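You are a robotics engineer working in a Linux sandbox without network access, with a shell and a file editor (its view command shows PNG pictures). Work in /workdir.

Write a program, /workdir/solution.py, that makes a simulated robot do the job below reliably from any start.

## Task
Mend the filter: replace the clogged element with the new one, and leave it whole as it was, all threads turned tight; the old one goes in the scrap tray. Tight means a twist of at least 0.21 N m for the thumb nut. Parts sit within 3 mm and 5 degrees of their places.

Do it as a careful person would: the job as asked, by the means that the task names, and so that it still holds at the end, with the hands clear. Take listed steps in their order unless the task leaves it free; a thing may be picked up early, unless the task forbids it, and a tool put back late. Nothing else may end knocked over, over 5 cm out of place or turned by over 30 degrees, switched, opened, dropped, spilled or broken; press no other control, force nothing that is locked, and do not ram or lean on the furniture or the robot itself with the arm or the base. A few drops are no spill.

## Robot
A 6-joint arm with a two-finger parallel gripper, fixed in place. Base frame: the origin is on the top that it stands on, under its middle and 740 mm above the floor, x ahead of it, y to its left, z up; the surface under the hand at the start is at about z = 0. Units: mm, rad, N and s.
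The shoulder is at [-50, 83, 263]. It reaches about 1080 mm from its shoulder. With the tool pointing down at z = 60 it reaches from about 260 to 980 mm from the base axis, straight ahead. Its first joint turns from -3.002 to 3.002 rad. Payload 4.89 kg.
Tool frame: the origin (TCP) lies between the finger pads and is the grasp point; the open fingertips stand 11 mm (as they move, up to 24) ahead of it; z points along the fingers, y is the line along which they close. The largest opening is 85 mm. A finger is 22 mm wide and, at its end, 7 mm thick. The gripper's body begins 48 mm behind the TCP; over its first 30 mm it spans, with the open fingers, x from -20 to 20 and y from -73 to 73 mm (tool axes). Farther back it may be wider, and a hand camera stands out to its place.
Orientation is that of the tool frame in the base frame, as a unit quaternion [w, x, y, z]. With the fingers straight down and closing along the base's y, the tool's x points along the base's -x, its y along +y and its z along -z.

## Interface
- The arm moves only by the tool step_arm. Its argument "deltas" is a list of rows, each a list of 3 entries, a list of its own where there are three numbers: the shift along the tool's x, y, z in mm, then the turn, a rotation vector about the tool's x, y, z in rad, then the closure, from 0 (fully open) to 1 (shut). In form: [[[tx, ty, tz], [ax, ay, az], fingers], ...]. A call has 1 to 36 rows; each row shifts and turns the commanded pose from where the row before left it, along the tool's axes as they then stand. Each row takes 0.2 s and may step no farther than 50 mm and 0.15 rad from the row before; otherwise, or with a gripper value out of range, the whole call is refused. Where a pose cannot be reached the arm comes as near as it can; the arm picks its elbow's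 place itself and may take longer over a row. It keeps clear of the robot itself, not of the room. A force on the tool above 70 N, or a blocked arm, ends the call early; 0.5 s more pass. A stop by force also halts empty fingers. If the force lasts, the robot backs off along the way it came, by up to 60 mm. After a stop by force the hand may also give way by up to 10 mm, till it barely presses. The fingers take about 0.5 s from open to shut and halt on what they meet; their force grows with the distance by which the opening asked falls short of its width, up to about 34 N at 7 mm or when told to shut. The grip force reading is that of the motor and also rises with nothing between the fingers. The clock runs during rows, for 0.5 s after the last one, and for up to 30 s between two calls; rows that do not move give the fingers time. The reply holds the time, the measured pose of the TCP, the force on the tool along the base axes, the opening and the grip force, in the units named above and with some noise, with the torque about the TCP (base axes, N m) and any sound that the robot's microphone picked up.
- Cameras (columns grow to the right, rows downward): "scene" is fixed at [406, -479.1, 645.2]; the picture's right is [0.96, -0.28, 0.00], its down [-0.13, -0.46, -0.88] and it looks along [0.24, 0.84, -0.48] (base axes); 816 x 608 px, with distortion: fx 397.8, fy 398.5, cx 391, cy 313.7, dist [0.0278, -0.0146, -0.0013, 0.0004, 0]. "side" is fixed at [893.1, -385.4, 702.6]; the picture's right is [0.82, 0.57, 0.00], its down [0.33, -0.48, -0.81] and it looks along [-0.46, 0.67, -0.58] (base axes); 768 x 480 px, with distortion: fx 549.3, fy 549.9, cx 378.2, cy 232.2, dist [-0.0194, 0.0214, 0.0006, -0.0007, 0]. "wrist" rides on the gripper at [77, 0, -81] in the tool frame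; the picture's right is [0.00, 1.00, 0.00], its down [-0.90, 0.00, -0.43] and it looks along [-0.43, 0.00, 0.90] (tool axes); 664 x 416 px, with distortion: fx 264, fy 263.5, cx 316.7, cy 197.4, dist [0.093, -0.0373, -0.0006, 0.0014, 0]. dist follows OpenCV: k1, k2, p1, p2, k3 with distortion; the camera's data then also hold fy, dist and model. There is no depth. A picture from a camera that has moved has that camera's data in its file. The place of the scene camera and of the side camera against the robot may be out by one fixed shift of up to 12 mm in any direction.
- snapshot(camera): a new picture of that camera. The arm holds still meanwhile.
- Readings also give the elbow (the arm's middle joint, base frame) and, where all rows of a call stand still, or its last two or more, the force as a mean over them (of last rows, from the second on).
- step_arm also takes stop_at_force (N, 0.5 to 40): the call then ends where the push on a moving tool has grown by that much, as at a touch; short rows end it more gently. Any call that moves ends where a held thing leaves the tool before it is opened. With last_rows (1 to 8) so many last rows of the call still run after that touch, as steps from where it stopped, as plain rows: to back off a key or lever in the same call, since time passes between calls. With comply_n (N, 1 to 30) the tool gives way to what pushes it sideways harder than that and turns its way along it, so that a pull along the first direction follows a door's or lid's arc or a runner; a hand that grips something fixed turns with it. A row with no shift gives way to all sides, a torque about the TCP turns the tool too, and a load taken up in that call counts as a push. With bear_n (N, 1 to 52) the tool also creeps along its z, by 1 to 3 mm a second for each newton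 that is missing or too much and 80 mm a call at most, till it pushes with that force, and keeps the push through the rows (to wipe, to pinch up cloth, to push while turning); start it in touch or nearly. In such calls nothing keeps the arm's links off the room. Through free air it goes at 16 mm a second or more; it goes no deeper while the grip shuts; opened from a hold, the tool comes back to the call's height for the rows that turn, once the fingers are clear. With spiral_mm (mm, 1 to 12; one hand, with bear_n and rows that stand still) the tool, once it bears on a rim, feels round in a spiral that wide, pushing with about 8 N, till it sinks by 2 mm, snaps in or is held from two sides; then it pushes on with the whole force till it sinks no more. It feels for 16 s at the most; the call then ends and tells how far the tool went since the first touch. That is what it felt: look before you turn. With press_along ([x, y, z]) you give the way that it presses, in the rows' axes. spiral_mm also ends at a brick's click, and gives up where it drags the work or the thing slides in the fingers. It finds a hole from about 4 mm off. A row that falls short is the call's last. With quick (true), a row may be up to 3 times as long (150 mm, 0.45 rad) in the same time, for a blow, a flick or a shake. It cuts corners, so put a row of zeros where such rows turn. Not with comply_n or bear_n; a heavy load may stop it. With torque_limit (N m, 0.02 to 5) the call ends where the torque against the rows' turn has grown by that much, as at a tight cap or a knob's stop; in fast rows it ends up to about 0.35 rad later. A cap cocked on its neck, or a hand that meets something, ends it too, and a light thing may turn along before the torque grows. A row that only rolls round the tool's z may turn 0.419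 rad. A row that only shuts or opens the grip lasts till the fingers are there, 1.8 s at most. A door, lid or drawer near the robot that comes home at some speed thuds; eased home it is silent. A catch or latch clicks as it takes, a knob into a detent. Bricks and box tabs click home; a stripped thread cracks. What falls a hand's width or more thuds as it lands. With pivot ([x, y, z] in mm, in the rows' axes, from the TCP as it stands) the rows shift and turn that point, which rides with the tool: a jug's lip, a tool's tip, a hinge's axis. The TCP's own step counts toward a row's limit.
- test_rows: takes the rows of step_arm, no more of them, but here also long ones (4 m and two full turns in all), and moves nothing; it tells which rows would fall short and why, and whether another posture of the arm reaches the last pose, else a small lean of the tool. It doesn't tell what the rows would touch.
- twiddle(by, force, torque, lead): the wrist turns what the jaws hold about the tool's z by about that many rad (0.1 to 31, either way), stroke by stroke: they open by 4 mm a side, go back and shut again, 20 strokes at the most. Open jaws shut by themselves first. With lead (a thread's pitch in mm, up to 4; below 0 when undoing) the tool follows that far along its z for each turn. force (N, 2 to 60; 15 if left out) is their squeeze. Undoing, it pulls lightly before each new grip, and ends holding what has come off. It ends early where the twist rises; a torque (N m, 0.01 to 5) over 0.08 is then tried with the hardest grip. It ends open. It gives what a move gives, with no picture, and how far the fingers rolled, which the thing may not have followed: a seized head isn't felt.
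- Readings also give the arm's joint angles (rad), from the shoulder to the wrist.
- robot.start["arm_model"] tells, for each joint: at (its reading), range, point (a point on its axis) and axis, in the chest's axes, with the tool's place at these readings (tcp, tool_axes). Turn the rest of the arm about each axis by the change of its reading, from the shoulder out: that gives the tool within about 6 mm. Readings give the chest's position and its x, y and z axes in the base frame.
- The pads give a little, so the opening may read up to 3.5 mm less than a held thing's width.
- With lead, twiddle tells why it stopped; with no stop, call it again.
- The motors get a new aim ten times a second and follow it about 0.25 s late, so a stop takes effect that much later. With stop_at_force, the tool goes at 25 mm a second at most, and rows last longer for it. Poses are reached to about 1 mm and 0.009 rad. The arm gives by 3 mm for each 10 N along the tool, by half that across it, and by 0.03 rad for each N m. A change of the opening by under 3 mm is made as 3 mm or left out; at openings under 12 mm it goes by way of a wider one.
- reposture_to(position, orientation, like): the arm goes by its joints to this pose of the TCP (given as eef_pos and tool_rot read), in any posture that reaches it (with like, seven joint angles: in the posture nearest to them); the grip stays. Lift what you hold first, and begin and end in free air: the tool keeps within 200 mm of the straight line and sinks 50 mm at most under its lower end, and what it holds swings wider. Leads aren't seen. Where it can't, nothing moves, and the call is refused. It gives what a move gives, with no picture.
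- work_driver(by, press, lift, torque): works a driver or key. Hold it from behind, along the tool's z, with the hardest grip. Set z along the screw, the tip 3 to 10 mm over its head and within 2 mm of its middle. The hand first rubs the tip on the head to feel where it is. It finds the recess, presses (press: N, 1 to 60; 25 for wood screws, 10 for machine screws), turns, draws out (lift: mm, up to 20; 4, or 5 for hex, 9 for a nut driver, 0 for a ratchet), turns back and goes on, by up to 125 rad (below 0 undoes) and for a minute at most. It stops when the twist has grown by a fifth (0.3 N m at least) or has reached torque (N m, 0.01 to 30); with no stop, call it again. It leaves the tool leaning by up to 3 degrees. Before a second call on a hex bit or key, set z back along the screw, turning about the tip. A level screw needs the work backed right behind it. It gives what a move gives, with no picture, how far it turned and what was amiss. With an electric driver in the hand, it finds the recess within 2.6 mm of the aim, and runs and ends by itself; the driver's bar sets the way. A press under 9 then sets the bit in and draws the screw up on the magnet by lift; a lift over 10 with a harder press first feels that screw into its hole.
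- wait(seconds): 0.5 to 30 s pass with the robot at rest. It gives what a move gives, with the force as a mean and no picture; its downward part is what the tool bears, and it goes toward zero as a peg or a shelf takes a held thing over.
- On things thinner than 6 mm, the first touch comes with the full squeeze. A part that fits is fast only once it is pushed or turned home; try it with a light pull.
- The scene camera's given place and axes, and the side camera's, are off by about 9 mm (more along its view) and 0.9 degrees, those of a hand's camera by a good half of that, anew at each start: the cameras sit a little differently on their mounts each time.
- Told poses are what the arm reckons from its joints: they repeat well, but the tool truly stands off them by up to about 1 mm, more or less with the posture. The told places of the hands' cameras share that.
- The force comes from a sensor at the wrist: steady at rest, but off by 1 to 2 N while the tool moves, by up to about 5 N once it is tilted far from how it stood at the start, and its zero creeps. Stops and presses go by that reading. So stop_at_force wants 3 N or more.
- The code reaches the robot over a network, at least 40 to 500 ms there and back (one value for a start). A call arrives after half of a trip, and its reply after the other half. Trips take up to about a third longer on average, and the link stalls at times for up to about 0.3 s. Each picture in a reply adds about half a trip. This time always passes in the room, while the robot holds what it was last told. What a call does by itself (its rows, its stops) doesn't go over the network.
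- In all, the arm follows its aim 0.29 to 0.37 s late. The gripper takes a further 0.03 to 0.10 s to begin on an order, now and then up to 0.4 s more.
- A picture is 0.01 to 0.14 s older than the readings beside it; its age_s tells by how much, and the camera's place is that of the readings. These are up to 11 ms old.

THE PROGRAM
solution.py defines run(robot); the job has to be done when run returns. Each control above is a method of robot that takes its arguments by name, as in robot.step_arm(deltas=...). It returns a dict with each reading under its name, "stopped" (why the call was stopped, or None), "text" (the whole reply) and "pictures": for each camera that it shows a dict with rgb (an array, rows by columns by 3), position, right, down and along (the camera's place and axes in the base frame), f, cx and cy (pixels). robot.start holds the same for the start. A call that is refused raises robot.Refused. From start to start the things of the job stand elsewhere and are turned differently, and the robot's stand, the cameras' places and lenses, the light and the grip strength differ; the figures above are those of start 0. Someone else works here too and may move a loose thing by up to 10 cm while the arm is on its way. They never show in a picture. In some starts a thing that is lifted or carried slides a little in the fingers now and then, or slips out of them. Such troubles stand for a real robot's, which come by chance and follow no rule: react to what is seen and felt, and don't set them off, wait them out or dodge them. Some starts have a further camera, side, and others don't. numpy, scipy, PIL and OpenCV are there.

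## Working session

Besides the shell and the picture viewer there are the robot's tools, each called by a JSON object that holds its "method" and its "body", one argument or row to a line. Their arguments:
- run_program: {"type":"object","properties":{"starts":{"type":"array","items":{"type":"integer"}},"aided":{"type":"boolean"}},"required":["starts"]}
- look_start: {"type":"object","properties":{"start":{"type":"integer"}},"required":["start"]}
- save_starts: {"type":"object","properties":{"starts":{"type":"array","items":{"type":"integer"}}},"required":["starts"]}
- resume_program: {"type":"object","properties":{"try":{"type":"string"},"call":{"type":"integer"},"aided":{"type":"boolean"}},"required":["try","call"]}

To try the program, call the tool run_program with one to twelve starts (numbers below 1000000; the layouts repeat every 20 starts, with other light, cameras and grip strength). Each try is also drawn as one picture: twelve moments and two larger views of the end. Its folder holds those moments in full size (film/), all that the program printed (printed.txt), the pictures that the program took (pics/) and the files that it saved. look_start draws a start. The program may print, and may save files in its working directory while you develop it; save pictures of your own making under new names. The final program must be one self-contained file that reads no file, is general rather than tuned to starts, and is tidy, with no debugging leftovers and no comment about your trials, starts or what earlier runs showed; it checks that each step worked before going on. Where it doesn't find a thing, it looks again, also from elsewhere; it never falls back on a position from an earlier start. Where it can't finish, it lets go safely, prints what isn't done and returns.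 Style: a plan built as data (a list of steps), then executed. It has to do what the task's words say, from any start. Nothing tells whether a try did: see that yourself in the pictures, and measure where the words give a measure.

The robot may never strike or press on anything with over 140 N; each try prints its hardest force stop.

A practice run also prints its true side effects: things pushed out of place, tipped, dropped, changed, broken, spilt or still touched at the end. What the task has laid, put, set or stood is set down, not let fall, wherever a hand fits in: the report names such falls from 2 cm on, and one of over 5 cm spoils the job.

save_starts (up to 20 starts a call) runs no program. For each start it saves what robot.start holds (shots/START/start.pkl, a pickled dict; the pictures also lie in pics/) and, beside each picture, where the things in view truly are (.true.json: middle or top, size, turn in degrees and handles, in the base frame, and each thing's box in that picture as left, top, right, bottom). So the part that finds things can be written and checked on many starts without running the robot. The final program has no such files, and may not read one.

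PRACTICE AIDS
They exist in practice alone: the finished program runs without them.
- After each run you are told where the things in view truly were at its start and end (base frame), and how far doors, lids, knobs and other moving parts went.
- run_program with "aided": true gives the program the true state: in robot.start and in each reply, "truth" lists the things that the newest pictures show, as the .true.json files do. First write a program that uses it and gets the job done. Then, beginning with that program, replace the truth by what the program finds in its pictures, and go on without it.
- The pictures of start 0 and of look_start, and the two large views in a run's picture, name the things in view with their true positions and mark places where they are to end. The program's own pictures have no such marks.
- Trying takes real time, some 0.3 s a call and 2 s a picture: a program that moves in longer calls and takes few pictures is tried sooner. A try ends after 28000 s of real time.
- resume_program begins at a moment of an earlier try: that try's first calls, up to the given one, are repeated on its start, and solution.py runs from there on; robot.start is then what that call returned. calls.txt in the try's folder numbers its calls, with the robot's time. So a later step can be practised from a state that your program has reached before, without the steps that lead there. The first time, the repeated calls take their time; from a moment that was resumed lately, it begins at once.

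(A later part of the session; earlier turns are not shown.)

```bash
cd /workdir && cat src/40_job.py
```

```text
# ---------------------------------------------------------------- the job

UPRIGHT = pointing_down()


def reachable(place):
    return REACH[0] < np.linalg.norm(place) < REACH[1]


def drawn_in(place, z):
    """A place, drawn towards the base as far as the upright hand needs to reach it at height z."""
    return place * min(1.0, np.interp(z, [280, SURVEY_HEIGHT], [930, 860]) / np.linalg.norm(place))


def carry_height(part):
    """A TCP height at which a part clears the stud even if it has slid to the very fingertips."""
    return STUD_TOP + 4 + fingertips(2 * part.radius) + part.height


@dataclass
class Sighting:
    place: np.ndarray
    floor: float
    views: list
    upright: bool
    lying: float = None     # the direction of its axis, if it is on its side


@dataclass
class Grip:
    place: np.ndarray
    low: float              # height of the lowest corner of the pads
    width: float
    yaw: float = 0.0
    lean: float = 0.0

    @classmethod
    def upright(cls, part, place, foot):
        return cls(place, foot + part.grip - fingertips(2 * part.radius), 2 * part.radius)

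    @property
    def axes(self):
        return pointing_down(self.yaw, self.lean)

    @property
    def tcp(self):
        corner = (-HALF_PAD * np.clip(self.lean / 0.3, -1, 1), 0.0, fingertips(self.width))
        return at(self.place, self.low) - self.axes @ corner

    def outline(self):
        """Points on the fingers, the knuckles, the camera and the wrist of the opened hand."""
        fingers = [(x, side * (self.width / 2 + y), z) for x in (-13, 13) for side in (-1, 1)
                   for y, z in ((12, 20), (20, 20), (28, -15))]
        knuckles = [(x, side * y, -45) for x in (-22, 22) for side in (-1, 1) for y in (55, 78)]
        camera = [(x, y, -60) for x in (70, 100) for y in (-25, 0, 25)]
        wrist = [(*point, z) for point in 45 * compass(4) for z in (-110, -170)]
        return np.array(fingers + knuckles + camera + wrist, float) @ self.axes.T + self.tcp


class Job:
    """The steps of the plan. Each can be begun again after a Setback."""

    def __init__(self, robot):
        self.robot = robot
        self.arm = Arm(robot)
        self.mount = np.zeros(6)
        self.survey_views = []      # the bench as it was, from each of SURVEY_POINTS
        self.axis = None            # the stud, as the arm reckons it with the tool at yaw 0
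        self.nut_touch = None       # TCP height at which shut fingertips touch the tight nut
        self.nut_rise = 0.0         # how far the nut has been undone
        self.regrips = {}           # where the nut was felt, by the angle of the wrist
        self.places = {}            # where each loose part was last seen
        self.tray = None
        self.blocked_places = []
        self.blocked_grips = []
        self.across = 0.0           # the held part's axis from the TCP, along the tool's x
        self.drop = 0.0             # its foot below the TCP, as it was gripped
        self.seen_across = 0.0      # where its top showed then

    # ---- looking

    def look(self):
        return View(self.robot.snapshot(camera="wrist")["pictures"]["wrist"], self.mount)

    def travel(self, place, z, axes=UPRIGHT, rest=0):
        self.arm.travel(at(place, z), axes, carry_height(self.arm.held) if self.arm.held else HOVER, rest)

    def look_down(self, place, z, yaw=0.0):
        """A picture with the camera straight over a place, or as near to that as the arm reaches."""
        if z > max(self.arm.aim[2] + 3, HOVER + 60):
            self.travel(drawn_in(self.arm.aim[:2], z), z, self.arm.axes)
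        place = np.maximum(place, (REACH[0], -np.inf))
        axes = pointing_down(yaw, max(lean_at(place), 0.0))
        self.travel(drawn_in(place - (axes @ CAMERA)[:2], z), z, axes, rest=1)
        return self.look()

    def search(self, last_seen):
        """Pairs of views, (now, at the survey): from near where a thing was last seen, then from all over."""
        yield self.look_down(last_seen - (75, 0), 280.0), None
        for index in np.argsort(apart(SURVEY_POINTS, last_seen - (80, 0))):
            yield self.look_down(SURVEY_POINTS[index], SURVEY_HEIGHT), self.survey_views[index]

    def may_be(self, part, place):
        """Whether a place is within reach and not that of something else."""
        others = [spot for other, spot in self.places.items() if other is not part]
        return (reachable(place) and apart(place, self.axis) > part.radius
                and all(apart(place, spot) > 20 for spot in others))

    def candidates(self, part, view, before):
        """The (place, floor) of whatever looks like the part: standing on the bench or the filter, or toppled."""
        hint = self.places.get(part, self.axis)
        tops = view.tops(part, part.height, *view.field, "ground")
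        found = [(place, 0.0) for place in sorted(tops, key=lambda place: apart(place, hint))]
        if before:
            found += [(place, 0.0) for place in view.patches(part, before)]
            for floor, reach in ((BASE_TOP, 55), (COLLAR.seat, HOUSING.radius)):
                found += [(place, floor) for place in view.tops(part, floor + part.height, self.axis, reach)]
        return [(place, floor) for place, floor in found if self.may_be(part, place)]

    def examine(self, part, place, floor):
        """Look closely at a candidate; a Sighting if it is the part."""
        near = self.look_down(place, max(HOVER, floor + part.height + 125))
        floors = {floor, BASE_TOP} if apart(place, self.axis) < 70 else {floor}
        top, z = near.measure_among(part, [level + part.height for level in floors], place, 25.0)
        if top is not None and near.shows_end(top, z):
            upright = not near.upside_down(part, top.centre, z)
            return Sighting(top.centre, z - part.height or near.floor(part, top.centre), [near], upright)
        if floor == 0:
            views = [near, self.look_down(place - (110, 0), HOVER + 30)]
            place, angle, match = fit_lying(views, part, place)
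            if match > 0.55:
                return Sighting(place, near.floor(part, place), views, False, angle)
        return None

    def locate(self, part):
        """Find a loose part."""
        for view, before in self.search(self.places.get(part, self.axis)):
            examined = []
            for place, floor in self.candidates(part, view, before):
                if len(examined) < 3 and all(apart(place, other) > 20 for other in examined):
                    examined.append(place)
                    seen = self.examine(part, place, floor)
                    if seen and self.may_be(part, seen.place):
                        self.places[part] = seen.place
                        seen.views.append(view)
                        return seen
        raise Trouble(f"the {part.name} is nowhere to be seen")

    def locate_tray(self):
        """Find the scrap tray; gives the picture that shows it from above."""
        for far, _ in self.search(self.tray):
            place = far.tray()
            if place is not None and reachable(place):
                near = far if apart(far.position[:2], place) < 90 else self.look_down(place - (60, 0), 280.0)
                place = near.tray()
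                if place is not None:
                    self.tray = place
                    return near
        raise Trouble("the scrap tray is nowhere to be seen")

    def in_tray(self, part):
        tops = self.locate_tray().tops(part, TRAY_FLOOR + part.height, self.tray, 45.0, "red")
        if tops:
            self.places[part] = tops[0]
        return bool(tops)

    def sits_on_stud(self, part):
        """Look whether a part is on the stud, at its own height."""
        self.travel(self.axis, HOVER, rest=1)
        top = self.look().measure(part, part.seat + part.height, self.axis, 6.0)
        return top is not None and apart(top.centre, self.axis) < 4.5

    def along_tool(self, place):
        """How far a place lies from the TCP along the tool's x."""
        return self.arm.axes[:2, 0] @ (place - self.arm.position[:2])

    def held_top(self, view, part, slides=(0.0,)):
        """Where the held part's top shows along the tool's x, and how far below the camera; None if it doesn't."""
        tcp = self.arm.position
        heights = tcp[2] - self.drop + part.height - np.array(slides)
        top, z = view.measure_among(part, heights, tcp[:2], 12.0, least=0.05)
        return top and (self.along_tool(top.centre), tcp[2] - CAMERA[2] - z)

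    def slide(self, part):
        """How far the held part has slid down in the fingers, or None. To the camera it seems to come nearer."""
        seen = self.held_top(self.look(), part, (0.0, 8.0, 16.0))
        if seen is None:
            return None
        across, depth = seen
        gripped_depth = self.drop - part.height - CAMERA[2]
        return max(depth * (1 + (across - self.seen_across) / CAMERA[0]) - gripped_depth, 0.0)

    def free_place(self, stretch=1.0, reach=(450.0, 830.0)):
        """A place near the filter with bare bench all round it, `stretch` times as far along x."""
        cell = 4.0
        grid = square(self.axis, 380, cell)
        bare = np.max([view.shows("bench", at(grid, 0.0)) for view in self.survey_views], axis=0) > 0.5
        bare = ~ndimage.binary_opening(~bare, np.ones((3, 3)))
        things = [(place, part.radius) for part, place in self.places.items()]
        things += [(place, 25) for place in self.blocked_places] + [(self.tray, 70), (self.axis, 55)]
        for place, radius in things:
            bare &= apart(grid, place) > radius
        room = ndimage.distance_transform_edt(np.pad(bare, 1), (cell / stretch, cell))[1:-1, 1:-1]
        camera = grid + (UPRIGHT @ CAMERA)[:2]
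        cost = apart(grid, self.axis) + 8 * np.maximum(80 - room, 0) + 8 * np.maximum(85 - apart(camera, self.axis), 0)
        cost[(apart(grid, 0) < reach[0]) | (apart(grid, 0) > reach[1]) | (room < 40)] = np.inf
        if np.isinf(cost.min()):
            raise Trouble("there is no room on the bench")
        return grid.reshape(-1, 2)[cost.argmin()]

    def best_grip(self, part, seen):
        """The grip within the arm's reach that keeps the hand best clear of the part's neighbours."""
        def crowding(grip):
            points = grip.outline()
            now, before = (any_shows(views, "ground", points) for views in (seen.views, self.survey_views))
            hidden = np.where(points[:, 2] > HOUSING.height + 4, 0.4 * (1 - np.maximum(now, before)), 1 - now)
            by_stud = np.maximum(1 - apart(points[:, :2], self.axis) / 35, 0) * (points[:, 2] < STUD_TOP + 15)
            tried = sum(apart(grip.place, other.place) < 15 and abs(np.sin(grip.yaw - other.yaw)) < 0.3
                        for other in self.blocked_grips)
            return hidden.sum() + 10 * by_stud.sum() + 8 * tried + 1.5 * (abs(grip.yaw) + (grip.yaw != 0))

        if seen.lying is None:
            grip = Grip.upright(part, seen.place, seen.floor)
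            grips = [replace(grip, yaw=yaw) for yaw in np.arange(-8, 9) * np.pi / 16]
        else:
            widths = [2 * part.radius, part.height]
            grips = [Grip(seen.place, seen.floor + 0.4 * part.radius, widths[i % 2], seen.lying + i * np.pi / 2)
                     for i in range(-2, 3)]
        for grip in grips:
            grip.lean = lean_at(seen.place) / np.cos(grip.yaw - np.arctan2(*seen.place[::-1]))
        grips = [grip for grip in grips if grip.width < 60 and abs(grip.yaw) < 2.3 and -0.62 < grip.lean < 1.05]
        if not grips:
            raise Trouble(f"the hand cannot get at the {part.name}")
        return min(grips, key=crowding)

    # ---- handling

    def let_go(self):
        """Open the fingers round a part that rests on something, and draw them back."""
        self.arm.open(self.arm.width + 14)
        self.arm.move(self.arm.aim - 30 * self.arm.axes[:, 2], step=15.0)

    def hover(self, grip, top):
        """Bring the opened hand over a part whose top is at the given height."""
        above = at(grip.tcp[:2], max(top + 32, 115.0))
        self.arm.opening = min(grip.width + 22, FULL_OPENING)
        self.travel(above[:2], above[2], grip.axes)
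        self.arm.settle(above, grip.axes)

    def edge_away(self, seen, grip):
        """With the open fingers astride a toppled part, shift it towards the side that has more room."""
        arm, line = self.arm, grip.axes[:2, 1]
        distances = grip.width / 2 + np.arange(5, 50, 5)[:, None]
        way = max((line, -line), key=lambda way: any_shows(seen.views, "bench", at(seen.place + way * distances, 0)).sum())
        arm.move_z(arm.aim[2] + 4)
        arm.send(arm.rows_to(arm.aim + at(42 * way, 0), arm.axes, 4.0), stop_at_force=6.0)

    def close_on(self, part, grip, seen=None):
        """Come down round a part, ready to stop at a touch, and close on it."""
        arm, above = self.arm, self.arm.aim
        if arm.feel(grip.tcp[2], 5.0, 5.0) and arm.position[2] > grip.tcp[2] + 2:
            self.blocked_grips.append(grip)
            if seen and seen.lying is not None:
                self.edge_away(seen, grip)
            arm.move_z(above[2], step=20.0)
            raise Setback(f"the hand met something on its way down to the {part.name}")
        arm.grasp(part, grip.width)

    def grasp(self, part, grip, foot):
        """Grip an upright part, see that it is the right one and well between the fingers, and note how."""
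        arm, top = self.arm, foot + part.height
        self.hover(grip, top)
        if part in self.places:
            view, face = self.look(), at(grip.place + 0.7 * part.rim * compass(16), top)
            if view.shows("ground", face[None]).mean() > 0.25 and not view.measure(part, top, grip.place, 4.0):
                raise Setback(f"the {part.name} is no longer where it was")
        self.close_on(part, grip)
        self.across, self.drop = self.along_tool(grip.place), arm.position[2] - foot
        view = self.look()
        seen = self.held_top(view, part)
        self.seen_across = seen[0] if seen else np.inf
        if abs(self.seen_across - self.across) > 4.0 or abs(arm.width - grip.width) > 4.0:
            self.let_go()
            raise Setback(f"the {part.name} isn't well between the fingers")
        if part in (OLD, NEW) and part in self.places and view.element(grip.place, foot) is not part:
            self.places[view.element(grip.place, foot)] = self.places.pop(part)
            self.let_go()
            raise Setback(f"that is not the {part.name}")
        self.places.pop(part, None)

    def reposition(self, part, seen):
        """Bring an awkwardly placed part to an open place; once it is there, give it a quarter turn."""
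        arm = self.arm
        del self.places[part]
        goal = self.free_place(stretch=2.2, reach=TURNING_REACH)
        self.places[part] = seen.place
        middle, other_middle = (part.height / 2, part.radius)[::1 if seen.lying is None else -1]
        if not seen.upright and apart(seen.place, goal) < 40 and abs(seen.lying or 0.0) < 0.4:
            grip = Grip(seen.place, max(middle - 14, 3.0), 2 * part.radius, seen.lying or 0.0, QUARTER_TURN[0])
            axes, rest, height = pointing_down(lean=QUARTER_TURN[1]), other_middle, 110.0
        else:
            grip = self.best_grip(part, seen)
            yaw = 0.0 if grip.width == 2 * part.radius else -np.pi / 2
            axes, rest, height = pointing_down(yaw, grip.lean), middle, carry_height(part)
        self.hover(grip, seen.floor + 2 * middle)
        self.close_on(part, grip, seen)
        in_hand = arm.axes.T @ (at(seen.place, seen.floor + middle) - arm.position)
        target = at(goal, max(rest, 13.0)) - axes @ in_hand
        try:
            arm.move_z(height, step=15.0)
            arm.move(at(target[:2], height), axes, step=25.0)
            self.places[part] = goal
        finally:
            if arm.held:
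                arm.lower(target[2], beyond=14.0)
                self.let_go()

    def pick_up(self, part):
        """Find a loose part, stand it the right way up if need be, and grip it."""
        for _ in range(8):
            seen = self.locate(part)
            if seen.upright and lean_at(seen.place) == 0:
                return self.grasp(part, self.best_grip(part, seen), seen.floor)
            self.reposition(part, seen)
            self.arm.open(FULL_OPENING)
        raise Trouble(f"the {part.name} cannot be stood up")

    def take(self, part):
        """Get a part upright into the hand from wherever it is, clear of the stud."""
        arm = self.arm
        if arm.held is not part:
            arm.open(FULL_OPENING)
            if part in self.places or not self.sits_on_stud(part):
                self.pick_up(part)
            elif part is NUT:
                self.unscrew(part)
            else:
                self.grasp(part, Grip.upright(part, self.axis, part.seat), part.seat)
        if arm.held is not part:
            raise Setback(f"the {part.name} slipped out of the fingers")
        if apart(arm.aim[:2], self.axis) > 15:
            arm.move_z(arm.aim[2] + 20, step=10.0)
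        elif arm.aim[2] < STUD_TOP + self.drop + 6 and arm.feel(STUD_TOP + self.drop + 8, 12.0, 5.0):
            self.let_go()
            raise Setback(f"the {part.name} sticks on the stud")

    def set_down(self, part, place, floor):
        arm = self.arm
        self.travel(place - self.across * UPRIGHT[:2, 0], floor + 65 + self.drop, rest=1)
        slide = self.slide(part)
        rest = floor + self.drop + (10.0 if slide is None else slide)
        touch = arm.lower(rest, beyond=16.0)
        if touch is None or touch > rest + 7:
            self.blocked_places.append(place)
            arm.move_z(arm.aim[2] + 30, step=10.0)
            raise Setback(f"the {part.name} didn't come down where it should")
        self.places[part] = place
        self.let_go()

    def thread_on(self, part):
        """Slide the held part down the stud, feeling for the hole if need be; True if it got home."""
        arm = self.arm
        above = at(self.axis - self.across * UPRIGHT[:2, 0], carry_height(part))
        self.travel(above[:2], above[2])
        arm.settle(above, UPRIGHT, within=0.35)
        slide = self.slide(part)
        if slide is None or slide > 9:
            return False
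        entry = STUD_TOP - (part.height - 4 if part is HOUSING else 0)
        home = part.seat + self.drop
        if arm.lower(entry + self.drop + slide, beyond=3.0) is None:
            arm.lower(home + slide, beyond=8.0)
        doubt = 2.5 if part is NUT else 12.0
        for width, allowed in ((4.0, doubt), (7.0, slide + doubt)):
            if arm.position[2] > home + allowed:
                arm.send([arm.STILL] * 3, bear_n=6.0, spiral_mm=width)
        return arm.position[2] < home + slide + doubt

    def touch_nut(self):
        """The TCP's height when the shut fingertips touch the top of the tight nut."""
        self.travel(self.axis, HOVER)
        self.arm.shut()
        touch = self.arm.lower(NUT_TOP + fingertips(0), beyond=8.0)
        self.arm.move_z(HOVER)
        if touch is None:
            raise Setback("the fingertips found no nut")
        return touch

    def reach_nut(self):
        """Come down round the nut where it is on its thread, and close on it."""
        foot = NUT.seat - THREAD + self.nut_rise
        grip = Grip.upright(NUT, self.axis, foot)
        self.hover(grip, foot + NUT.height)
        self.close_on(NUT, grip)

    def regrip_nut(self, wrist):
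        """Roll the open hand to a wrist angle and grip the nut on its thread."""
        arm = self.arm
        z = NUT.seat - THREAD + self.nut_rise + NUT.grip
        if apart(arm.aim, at(self.axis, z)) > 8:
            self.reach_nut()
        arm.open(2 * NUT.radius + 12)
        arm.roll(wrist - arm.wrist)
        arm.settle(at(self.regrips.get(wrist, self.axis), z), pointing_down(arm.yaw))
        arm.grasp(NUT, 2 * NUT.radius)
        self.regrips[wrist] = arm.position[:2]

    def turn_nut(self, wrist, **options):
        """Roll the gripped nut to a wrist angle; True if the twist stopped it."""
        before = self.arm.wrist
        stopped = self.arm.roll(wrist - before, **options)
        self.nut_rise = float(np.clip(self.nut_rise - (self.arm.wrist - before) * LEAD, 0, THREAD))
        return stopped

    def nut_lifts(self, z):
        """Pull lightly on the nut, gripped at height z; True if it is off its thread."""
        try:
            if self.arm.feel(z + 9, 5.0, 1.0):
                self.arm.move_z(z + 1.0)
                return False
        except Setback:
            return not self.arm.held
        return True

    # ---- the steps

    def survey(self, part):
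        """Picture the whole bench, and find the filter by its nut, the new element and the tray."""
        self.survey_views = views = [self.look_down(point, SURVEY_HEIGHT) for point in SURVEY_POINTS]
        nuts = [(apart(view.position[:2], place), *place) for view in views
                for place in view.tops(part, NUT_TOP, *view.field, "blue") if lean_at(place) == 0]
        trays = [(apart(view.position[:2], place), *place) for view in views
                 for place in [view.tray()] if place is not None and lean_at(place) == 0]
        if not nuts or not trays:
            raise Setback("the filter and the scrap tray don't both show")
        self.axis, self.tray = np.array(min(nuts)[1:]), np.array(min(trays)[1:])
        elements = [(apart(view.position[:2], place), *place) for view in views
                    for place, _ in self.candidates(NEW, view, None)]
        if not elements:
            raise Setback(f"the {NEW.name} doesn't show")
        self.places[NEW] = np.array(min(elements)[1:])

    def gauge(self, part):
        """Calibrate the camera on the nut, then find the nut's height and the stud's axis by touch."""
        views = []
        for z, yaw in [(320.0, 0.0)] + [(HOVER, yaw) for yaw in (0.0, 1.2, 2.4, -1.2, -2.4, 0.0)]:
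            views.append(self.look_down(self.axis, z, yaw))
            self.mount, self.axis, _ = calibrate(views, self.axis, self.mount)
        self.travel(self.axis, HOVER, rest=1)
        self.mount, self.axis, used = calibrate(views + [self.look()], self.axis, self.mount)
        for view in self.survey_views + views:
            view.remount(self.mount)
        top = views[-1].measure(part, NUT_TOP, self.axis, 6.0)
        if top is None or used < 6:
            raise Setback("the nut doesn't show clearly")
        self.axis = top.centre
        self.nut_touch = self.touch_nut()
        self.reach_nut()
        self.axis[1] = self.arm.position[1]

    def unscrew(self, part):
        """Undo the nut stroke by stroke, under a light pull, until it lifts."""
        arm = self.arm
        for _ in range(14):
            self.regrip_nut(STROKE)
            z = arm.aim[2]
            if self.nut_rise > 0:
                arm.move_z(z + 1.8)
            self.turn_nut(-STROKE, **({"torque_limit": 0.2} if self.nut_rise > THREAD / 2 else {}))
            if self.nut_rise > 0.7 * THREAD and self.nut_lifts(z):
                self.nut_rise, self.across, self.seen_across, self.drop = THREAD, 0.0, 0.0, part.grip
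                return
        raise Trouble("the nut doesn't come off")

    def park(self, part):
        """Take a part off the filter and stand it on a free place on the bench."""
        self.take(part)
        self.set_down(part, self.free_place(), 0.0)
        self.travel(self.places[part], HOVER, rest=1)
        top = self.look().measure(part, part.height, self.places[part], 12.0)
        if top is None:
            raise Setback(f"the {part.name} doesn't stand where it was put")
        self.places[part] = top.centre

    def scrap(self, part):
        """Stand the old element in the scrap tray."""
        self.locate_tray()
        self.take(part)
        self.set_down(part, self.tray, TRAY_FLOOR)
        self.arm.open(FULL_OPENING)
        if not self.in_tray(part):
            raise Setback(f"the {part.name} isn't in the tray")

    def fit(self, part):
        """Put a part on the stud and see that it has gone all the way down."""
        self.take(part)
        if not self.thread_on(part):
            self.park(part)
            raise Setback(f"the {part.name} didn't go onto the stud")
        if part is NUT:
            self.nut_rise = THREAD
        else:
            self.let_go()
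            if not self.sits_on_stud(part):
                raise Setback(f"the {part.name} isn't seated")

    def screw_down(self, part):
        """Run the nut down its thread until it meets the collar."""
        arm = self.arm
        if self.nut_rise > THREAD - 1 and arm.held is not part:
            self.fit(part)
        for stroke in range(14):
            if stroke or arm.held is not part:
                self.regrip_nut(-STROKE)
            arm.move_z(arm.aim[2] - 0.8)
            before = arm.wrist
            if self.turn_nut(STROKE, step=0.3, torque_limit=0.12):
                if self.nut_rise < 2.0:
                    return
                if arm.wrist - before < 1.0:
                    break
        self.unscrew(part)
        self.park(part)
        raise Setback("the nut didn't run down its thread")

    def tighten(self, part):
        """Turn the nut finger-tight, with the pads slipping on it. The twist reading is jumpy, so it is averaged."""
        for _ in range(3):
            self.regrip_nut(-1.2)
            twists = []
            for _ in range(24):
                self.arm.roll(0.1)
                twists.append(self.arm.twist)
            felt = np.mean(twists[-12:])
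            if felt > 1.4 * TIGHT:
                break
        self.let_go()
        if felt < 1.1 * TIGHT:
            raise Setback("the nut isn't tight")
        print(f"The nut took a twist of {felt:.2f} N m.")

    def inspect(self, part):
        """The nut stands as high as it did, and the old element is still in the tray."""
        if abs(self.touch_nut() - self.nut_touch) > 1.5:
            raise Trouble("the nut doesn't stand at its former height")
        self.arm.open(FULL_OPENING)
        if not self.in_tray(OLD):
            self.scrap(OLD)

    def withdraw(self):
        """Set down whatever is still held and take the hand clear."""
        if self.arm.held:
            self.park(self.arm.held)
        self.travel(drawn_in(self.arm.aim[:2], 300.0), 300.0, self.arm.axes)


def attempt(action, *arguments):
    for remaining in reversed(range(TRIES)):
        try:
            return action(*arguments)
        except Setback as setback:
            print(f"Setback: {setback}; " + ("trying again." if remaining else "giving up."))
    raise Trouble("it failed too often")


def run(robot):
    job = Job(robot)
    for index, (step, part) in enumerate(PLAN):
        try:
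            attempt(getattr(job, step), part)
        except (Trouble, robot.Refused) as trouble:
            left = ", ".join(f"{step} ({part.name})" for step, part in PLAN[index:])
            print(f"Stopped because {trouble}. Not done: {left}.")
            break
    else:
        print("The filter is whole again with the new element, and the old one is in the scrap tray.")
    try:
        attempt(job.withdraw)
    except (Trouble, robot.Refused) as trouble:
        print(f"The hand could not be taken clear because {trouble}.")
```

```bash
cd /workdir && cat src/x_inject.py src/x_resume.py build.sh lg.sh; ls runs | tail -15; cat runs/038_start260/printed.txt | head -40; cat src/90_debug.py
```

```text
# fault injection for practice
_cfg = {}
def _setup(robot):
    seed = int(abs(robot.start['eef_pos'][0]) * 10) + SEED
    rng = _cfg['rng'] = np.random.default_rng(seed)
    carries = [(s, p) for s, p in PLAN if s in ('park', 'scrap', 'fit')]
    w = np.array([WEIGHT.get(p.name, 1.0) for s, p in carries])
    _cfg['drops'] = [carries[i] for i in rng.choice(len(carries), DROPS, replace=False, p=w / w.sum())]
    _cfg['flip'] = dict(FLIPS[seed % len(FLIPS)])
    print('INJECT', [(s, p.name) for s, p in _cfg['drops']], [p.name for p in _cfg['flip']])
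_att2 = attempt
def attempt(action, *a):
    _cfg['step'] = (action.__name__, a[0] if a else None); _cfg['job'] = action.__self__
    return _att2(action, *a)
_send = Arm.send
def _inj_send(self, rows, **opt):
    if self.held and not opt and _cfg['step'] in _cfg['drops'] and len(rows) > 2 and abs(rows[0][0][2]) < 1 and np.hypot(*rows[0][0][:2]) > 3 and self.aim[2] > 150 and 'reposition' not in _who():
        _cfg['drops'].remove(_cfg['step'])
        p, R, ds = self.aim.copy(), self.axes.copy(), []
        for r in rows:
            p = p + R @ r[0]; R = R @ Rotation.from_rotvec(r[1]).as_matrix(); ds.append(apart(p[:2], _cfg['job'].axis))
        k = int(np.argmin(abs(np.array(ds[:-1]) - _cfg['rng'].uniform(25, 100))))
        held, self.held = self.held, None
        _send(self, rows[:k + 1] + [(*rows[k + 1][:2], self.width + 10), self.STILL, self.STILL])
        self.held = held
        print('INJECTED DROP', held.name, 'at', round(ds[k]))
        return _send(self, [(*self.STILL, 0.0)])
    return _send(self, rows, **opt)
Arm.send = _inj_send
_exam = Job.examine
def _inj_exam(self, part, *a):
    seen = _exam(self, part, *a)
    if seen and seen.upright and _cfg['step'][0] == 'fit' and _cfg['flip'].get(part, 0) > 0:
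        _cfg['flip'][part] -= 1; seen.upright = False; print('FORCED TURN', part.name)
    return seen
Job.examine = _inj_exam
_run3 = run
def run(robot):
    _setup(robot); _run3(robot)
SEED, DROPS = 11, 3
WEIGHT = {"filter housing": 2, "new element": 3, "clogged element": 3}
FLIPS = [[]]

# resume harness for practice: rebuilds the job's state from an earlier run
import glob as _glob, re as _re
def run(robot):
    spy = _Spy(robot); job = Job(spy); job.arm.opening = job.arm.width
    folder = '/workdir/runs/' + RUN
    metas = [_json.loads(l) for l in open(folder + '/truth.jsonl')]
    files = sorted([f for f in _glob.glob(folder + '/pics/*_wrist.png') if '/000_' not in f], key=lambda f: int(f.split('/')[-1].split('_')[0]))
    job.mount = np.array(metas[-1]['mount'])
    for f in files[len(files) - len(metas):][:6]:
        p = _json.load(open(f[:-3] + 'json')); p['rgb'] = cv2.imread(f)[..., ::-1].copy(); job.survey_views.append(View(p, job.mount))
    job.axis = np.array([float(x) for x in _re.findall(r'axis \[\s*(\S+)\s+(\S+?)\s*\]', open(folder + '/log.txt').read())[-1]])
    job.places = {k: np.array(v, float) for k, v in PLACES.items()}; job.tray = np.array(TRAY, float); job.nut_rise = THREAD
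    for step, part in PLAN[FIRST:LAST]:
        attempt(getattr(job, step), part)
    job.withdraw()
#!/bin/sh
# ./build.sh [final]
cd /workdir; cat src/10_head.py src/20_vision.py src/30_arm.py src/40_job.py > v1.py
if [ "$1" = final ]; then cp v1.py solution.py; else cat v1.py src/90_debug.py $1 > solution.py; fi
python3 -m py_compile solution.py && wc -l v1.py
#!/bin/sh
grep -v 'travel.move\|travel.travel\|\.settle \|\.open 2\|regrip_nut.roll\|let_go.move' runs/$1/log.txt | sed 's/stopped in row/STOP/; s/the force on the tool changed by as much as was asked.*/force/; s/; the commanded pose is now the measured one//; s/stop_at_force/saf/; s/array//g; s/np.float64//g; s/T \[[^,]*, [^,]*, \([^]]*\)\]/Tz \1/' | cut -c1-${2:-200}
035_start253
035_start254
035_start255
036_start255
037_start254
038_start256
038_start257
038_start258
038_start259
038_start260
038_start261
038_start262
038_start263
038_start264
038_start265
INJECT [('scrap', 'clogged element'), ('park', 'filter housing'), ('fit', 'filter housing')] []
INJECTED DROP filter housing at 91
Setback: the filter housing slipped out of the fingers; trying again.
INJECTED DROP clogged element at 97
Setback: the clogged element slipped out of the fingers; trying again.
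Setback: the hand met something on its way down to the clogged element; trying again.
INJECTED DROP filter housing at 45
Setback: the filter housing slipped out of the fingers; trying again.
The nut took a twist of 0.31 N m.
The filter is whole again with the new element, and the old one is in the scrap tray.


# ================= development wrapper (not in the final file)
import sys as _sys, json as _json, traceback as _tb
np.set_printoptions(precision=2, suppress=True, linewidth=200)
_LOG = open('log.txt', 'w'); _TRUTH = open('truth.jsonl', 'w')
def _log(*a): print(*a, file=_LOG, flush=True)
_print = print
def print(*a, **k):
    if 'file' not in k: _print('!!!', *a, file=_LOG, flush=True)
    _print(*a, **k)
def _who():
    f = _sys._getframe(2); names = []
    while f and f.f_code.co_name not in ('attempt', '_run', 'run'):
        if f.f_code.co_name not in ('send', 'inner', 'move_z', '_inj_send', '_inj_exam'): names.append(f.f_code.co_name)
        f = f.f_back
    return '.'.join(reversed(names))
class _Spy:
    def __init__(s, r): s.r = r; s.start = r.start; s.Refused = r.Refused; s.n = 0; s.job = None; s.last = r.start
    def __getattr__(s, k): return getattr(s.r, k)
    def step_arm(s, **kw):
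        o = s.r.step_arm(**kw); s.n += 1
        opt = {k: v for k, v in kw.items() if k != 'deltas'}
        extra = [l for l in o['text'].split('\n') if not l.startswith(('elbow','chest','joint angles','tool_rot','joints allow','t:','eef_pos','contact_force','ft_torque','gripper_width','finger_force','mean force'))]
        _log(s.n, 't', o['t'], _who(), len(kw['deltas']), opt or '', 'p', o['eef_pos'], 'F', o.get('mean force', o['contact_force']), 'T', o['ft_torque'], 'w', o['gripper_width'], 'j6', o['joint angles'][-1], 'ff', o['finger_force'], '; '.join(extra)[:260])
        s.last = o
        return o
    def snapshot(s, **kw):
        o0 = s.r.snapshot(**kw); o = {**s.last, 'truth': [], **o0}; s.n += 1; who = _who(); j = s.job
        held = j.arm.held.name if j.arm.held else None
        rel = ''
        for t in o.get('truth', []):
            if t['name'] == held: rel = ('HELD', np.array(t['centre']) - o['eef_pos'] + [0, 0, j.arm.held.grip - j.arm.held.height / 2], 'tilt', t['tilt'])
        _log(s.n, 't', o['t'], 'SNAP', who, rel)
        _print(_json.dumps(dict(n=s.n, who=who, held=held, mount=list(j.mount), eef=list(o['eef_pos']), rot=list(o['tool_rot']), truth=o.get('truth'))), file=_TRUTH, flush=True)
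        return o0
def _trace(cls, name):
    f = getattr(cls, name)
    def inner(self, *a, **k):
        r = f(self, *a, **k)
        _log('      ', name, [x.name if isinstance(x, Part) else x for x in a[:3] if not isinstance(x, (View, list, tuple, Sighting, Circle)) and np.size(x) < 5], '->', f'{r.centre} r {r.radius:.2f} sup {r.support:.2f} q {r.quality:.2f}' if isinstance(r, Circle) else (r.place, r.floor, r.upright, r.lying) if isinstance(r, Sighting) else r.name if isinstance(r, Part) else r)
        return r
    setattr(cls, name, inner)
for _c, _n in ((View, 'measure'), (View, 'tray'), (Job, 'candidates'), (View, 'shows_end'), (View, 'upside_down'), (View, 'element'), (Job, 'best_grip'), (Job, 'examine'), (Job, 'slide'), (Job, 'roomiest_yaw'), (View, 'patches'), (Job, 'closed_end_towards_camera'), (Job, 'sits_on_stud'), (Job, 'free_place'), (Job, 'touch_nut'), (Job, 'in_tray')):
    if hasattr(_c, _n): _trace(_c, _n)
_fl = fit_lying
def fit_lying(*a):
    r = _fl(*a); _log('       fit_lying', r); return r
_init = Job.__init__
def _new_init(self, robot):
    _init(self, robot); robot.job = self
Job.__init__ = _new_init
_attempt = attempt
def attempt(action, *a):
    j = action.__self__
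    _log('=====', action.__name__, [x.name for x in a], 'axis', j.axis, 'mount', j.mount[:3], np.degrees(j.mount[3:]))
    return _attempt(action, *a)
_run = run
def run(robot):
    try: _run(_Spy(robot))
    except Exception:
        _log(_tb.format_exc()); raise
```

```bash
cd /workdir && ./lg.sh 038_start260 230 | awk '/===== scrap/{f=1} /===== fit/{f=0} f' | head -120
```

```text
===== scrap ['clogged element'] axis [499.99 190.7 ] mount [4.43 2.23 3.41] [-0.19  0.    0.24]
162 t 265.9 SNAP scrap.locate_tray.search.look_down.look 
       tray [] -> [599.46  84.13]
       tray [] -> [599.46  84.13]
165 t 269.4 SNAP scrap.take.sits_on_stud.look 
       measure ['clogged element', 90.0, ([499.99, 190.7 ])] -> [499.52 190.37] r 20.54 sup 0.92 q 0.43
       sits_on_stud ['clogged element'] -> True
167 t 272.4 scrap.take.grasp.close_on.feel 6 {'saf': 5.0} p [500.2, 190.6, 93.0] F [0.5, -0.2, 0.3] Tz 0.0 w 63.9 j6 0.122 ff 0.1 
168 t 274.9 scrap.take.grasp.close_on.grasp 7  p [500.2, 190.6, 93.2] F [0.57, -0.31, 0.47] Tz 0.0 w 42.0 j6 0.122 ff 30.2 
169 t 274.9 SNAP scrap.take.grasp.look ('HELD', ([-0.2, -0.6, -0.2]), 'tilt', 0)
       measure ['clogged element', (90.0), ([500.2, 190.6])] -> [499.11 190.21] r 20.33 sup 0.70 q 0.21
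170 t 279.9 scrap.take.feel 21 {'saf': 12.0} p [499.7, 190.4, 193.5] F [0.3, -0.1, -0.2] Tz -0.02 w 42.0 j6 0.122 ff 30.5 
!!! INJECTED DROP clogged element at 97
!!! Setback: the clogged element slipped out of the fingers; trying again.
177 t 287.6 SNAP scrap.locate_tray.search.look_down.look 
       tray [] -> [599.95  83.12]
       tray [] -> [599.95  83.12]
180 t 291.0 SNAP scrap.take.sits_on_stud.look 
       measure ['clogged element', 90.0, ([499.99, 190.7 ])] -> None
       sits_on_stud ['clogged element'] -> False
183 t 293.4 SNAP scrap.take.pick_up.locate.search.look_down.look 
       candidates ['clogged element', None] -> []
186 t 296.7 SNAP scrap.take.pick_up.locate.search.look_down.look 
       patches ['clogged element'] -> [([707.96,  71.44]), ([387.96, 263.44]), ([387.96, 267.44]), ([387.96, 265.44]), ([389.96, 263.44]), ([389.96, 265.44]), ([389.96, 267.44]), ([387.96, 269.44]), ([389.96, 271.44]), ([391.96, 2
       candidates ['clogged element'] -> [(([707.96,  71.44]), 0.0)]
188 t 299.7 SNAP scrap.take.pick_up.locate.examine.look_down.look 
       measure ['clogged element', 50.0, ([707.96,  71.44])] -> None
190 t 301.3 SNAP scrap.take.pick_up.locate.examine.look_down.look 
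       fit_lying (([704.8,  71.3]), (-0.8147844290560546), (0.8290943503379822))
       examine ['clogged element', ([707.96,  71.44]), 0.0] -> (([704.8,  71.3]), 0.0, False, (-0.8147844290560546))
       free_place [] -> [687.99 -57.3 ]
       best_grip ['clogged element'] -> Grip(place=([704.8,  71.3]), low=8.4, width=50.0, yaw=(0.7560118977388419), lean=(0.0))
193 t 308.5 scrap.take.pick_up.reposition.close_on.feel 18 {'saf': 5.0} p [705.7, 71.2, 45.1] F [1.2, -0.5, 1.6] Tz -0.01 w 72.4 j6 -0.853 ff 0.2 STOP 17: force
194 t 309.3 scrap.take.pick_up.reposition.close_on.edge_away.move 1  p [705.4, 71.2, 49.2] F [0.5, 0.3, 0.1] Tz -0.02 w 72.4 j6 -0.853 ff 0.0 
195 t 312.2 scrap.take.pick_up.reposition.close_on.edge_away 11 {'saf': 6.0} p [734.2, 40.7, 48.7] F [0.6, -0.2, 0.7] Tz -0.01 w 72.4 j6 -0.895 ff 0.6 
196 t 313.6 scrap.take.pick_up.reposition.close_on.move 4  p [734.0, 40.8, 114.9] F [0.4, 0.1, 0.0] Tz -0.03 w 72.4 j6 -0.895 ff 0.0 
!!! Setback: the hand met something on its way down to the clogged element; trying again.
199 t 317.3 SNAP scrap.locate_tray.search.look_down.look 
       tray [] -> [598.76  85.06]
       tray [] -> [598.76  85.06]
202 t 320.2 SNAP scrap.take.pick_up.locate.search.look_down.look 
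       candidates ['clogged element', None] -> []
205 t 323.7 SNAP scrap.take.pick_up.locate.search.look_down.look 
       patches ['clogged element'] -> [([725.85,  46.95])]
       candidates ['clogged element'] -> [(([725.85,  46.95]), 0.0)]
207 t 326.1 SNAP scrap.take.pick_up.locate.examine.look_down.look 
       measure ['clogged element', 50.0, ([725.85,  46.95])] -> None
209 t 327.7 SNAP scrap.take.pick_up.locate.examine.look_down.look 
       fit_lying (([726.06,  47.8 ]), (-0.8067711522994379), (0.8512484431266785))
       examine ['clogged element', ([725.85,  46.95]), 0.0] -> (([726.06,  47.8 ]), 0.0, False, (-0.8067711522994379))
       free_place [] -> [687.99 -57.3 ]
       best_grip ['clogged element'] -> Grip(place=([726.06,  47.8 ]), low=8.4, width=50.0, yaw=(0.7640251744954587), lean=(0.0))
212 t 335.2 scrap.take.pick_up.reposition.close_on.feel 18 {'saf': 5.0} p [726.6, 48.3, 31.0] F [0.3, -0.1, 0.5] Tz -0.01 w 72.4 j6 -0.897 ff 0.1 
213 t 337.4 scrap.take.pick_up.reposition.close_on.grasp 7  p [726.6, 48.4, 31.0] F [0.42, 0.03, 0.56] Tz 0.0 w 50.0 j6 -0.897 ff 30.4 
214 t 340.7 scrap.take.pick_up.reposition.move 13  p [726.3, 48.2, 210.9] F [0.4, 0.0, -0.3] Tz -0.04 w 50.0 j6 -0.897 ff 30.3 
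215 t 344.7 scrap.take.pick_up.reposition.move 17  p [688.7, -58.1, 212.1] F [0.5, -0.1, 0.0] Tz -0.01 w 50.0 j6 1.26 ff 30.2 
216 t 352.4 scrap.take.pick_up.reposition.lower.feel 35 {'saf': 5.0} p [688.3, -57.6, 39.3] F [0.3, -0.3, 0.4] Tz -0.02 w 50.0 j6 1.258 ff 30.2 
217 t 354.0 scrap.take.pick_up.reposition.lower.feel 18 {'saf': 4.0} p [688.5, -57.6, 36.7] F [0.6, 0.0, 0.6] Tz -0.01 w 50.0 j6 1.258 ff 30.4 STOP 5: force
223 t 362.6 SNAP scrap.take.pick_up.locate.search.look_down.look 
       candidates ['clogged element', None] -> []
226 t 365.7 SNAP scrap.take.pick_up.locate.search.look_down.look 
       patches ['clogged element'] -> [([686.76, -55.95])]
       candidates ['clogged element'] -> [(([686.76, -55.95]), 0.0)]
228 t 368.2 SNAP scrap.take.pick_up.locate.examine.look_down.look 
       measure ['clogged element', 50.0, ([686.76, -55.95])] -> None
230 t 370.0 SNAP scrap.take.pick_up.locate.examine.look_down.look 
       fit_lying (([688.6 , -56.81]), (0.02229407664034122), (0.8150519728660583))
       examine ['clogged element', ([686.76, -55.95]), 0.0] -> (([688.6 , -56.81]), 0.0, False, (0.02229407664034122))
       free_place [] -> [687.99 -57.3 ]
233 t 377.7 scrap.take.pick_up.reposition.close_on.feel 18 {'saf': 5.0} p [702.1, -55.9, 29.3] F [-0.4, -0.1, 0.8] Tz 0.02 w 64.4 j6 -0.143 ff 0.0 
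234 t 380.0 scrap.take.pick_up.reposition.close_on.grasp 7  p [702.2, -55.9, 29.3] F [-0.23, 0.0, 0.9] Tz 0.02 w 41.1 j6 -0.143 ff 30.0 
235 t 381.8 scrap.take.pick_up.reposition.move 6  p [702.1, -55.8, 109.7] F [-0.5, 0.0, -0.2] Tz 0.0 w 41.1 j6 -0.143 ff 30.0 
236 t 384.9 scrap.take.pick_up.reposition.move 12  p [680.6, -56.4, 110.0] F [0.9, 0.3, 0.5] Tz -0.06 w 41.1 j6 -0.339 ff 30.0 
237 t 388.1 scrap.take.pick_up.reposition.lower.feel 13 {'saf': 5.0} p [681.3, -56.4, 45.2] F [0.6, 0.1, 0.9] Tz -0.02 w 41.1 j6 -0.337 ff 30.3 
238 t 389.7 scrap.take.pick_up.reposition.lower.feel 18 {'saf': 4.0} p [681.2, -56.4, 43.3] F [0.5, 0.1, 1.9] Tz -0.03 w 41.1 j6 -0.337 ff 30.6 STOP 5: force
244 t 397.1 SNAP scrap.take.pick_up.locate.search.look_down.look 
       candidates ['clogged element', None] -> [(([689.51, -56.75]), 0.0)]
246 t 399.4 SNAP scrap.take.pick_up.locate.examine.look_down.look 
       measure ['clogged element', 50.0, ([689.51, -56.75])] -> [689.99 -56.67] r 20.49 sup 1.00 q 0.62
       shows_end [50.0] -> True
       upside_down ['clogged element', ([689.99, -56.67]), 50.0] -> False
       examine ['clogged element', ([689.51, -56.75]), 0.0] -> (([689.99, -56.67]), 0.0, True, None)
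       best_grip ['clogged element'] -> Grip(place=([689.99, -56.67]), low=(30.0), width=42.0, yaw=(0.0), lean=(0.0))
250 t 402.5 SNAP scrap.take.pick_up.grasp.look 
251 t 405.9 scrap.take.pick_up.grasp.close_on.feel 13 {'saf': 5.0} p [689.6, -57.0, 52.5] F [0.6, 0.0, 0.8] Tz 0.0 w 63.9 j6 -0.311 ff 0.1 
252 t 408.2 scrap.take.pick_up.grasp.close_on.grasp 7  p [689.7, -57.0, 52.6] F [0.57, -0.02, 0.98] Tz -0.01 w 41.1 j6 -0.311 ff 30.5 
253 t 408.2 SNAP scrap.take.pick_up.grasp.look ('HELD', ([ 0.3, -1. ,  0.4]), 'tilt', 180)
       measure ['clogged element', (50.0), ([689.7, -57. ])] -> [689.67 -57.81] r 20.31 sup 0.96 q 0.50
       element [([689.99, -56.67]), 0.0] -> clogged element
254 t 409.6 scrap.take.move 3  p [689.8, -57.1, 72.9] F [0.6, -0.3, -0.1] Tz -0.02 w 41.1 j6 -0.311 ff 30.4 
258 t 415.1 SNAP scrap.set_down.slide.look ('HELD', ([ 0.3, -0.4,  0. ]), 'tilt', 180)
       measure ['clogged element', (118.4), ([597.7,  84.4])] -> [597.75  83.86] r 20.29 sup 0.93 q 0.48
       measure ['clogged element', (110.4), ([597.7,  84.4])] -> [604.82  83.45] r 22.23 sup 1.00 q 0.26
       measure ['clogged element', (102.4), ([597.7,  84.4])] -> [609.71  80.13] r 20.83 sup 0.40 q 0.08
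       slide ['clogged element'] -> 0.0
259 t 418.4 scrap.set_down.lower.feel 12 {'saf': 5.0} p [597.6, 84.2, 63.8] F [0.8, 0.0, 0.3] Tz -0.01 w 41.1 j6 -0.099 ff 30.2 
260 t 420.6 scrap.set_down.lower.feel 20 {'saf': 4.0} p [597.6, 84.2, 56.6] F [0.3, -0.6, 1.3] Tz -0.02 w 41.1 j6 -0.099 ff 30.7 STOP 8: force
266 t 426.8 SNAP scrap.in_tray.locate_tray.search.look_down.look 
       tray [] -> [598.57  84.68]
       tray [] -> [598.57  84.68]
       in_tray ['clogged element'] -> True
```

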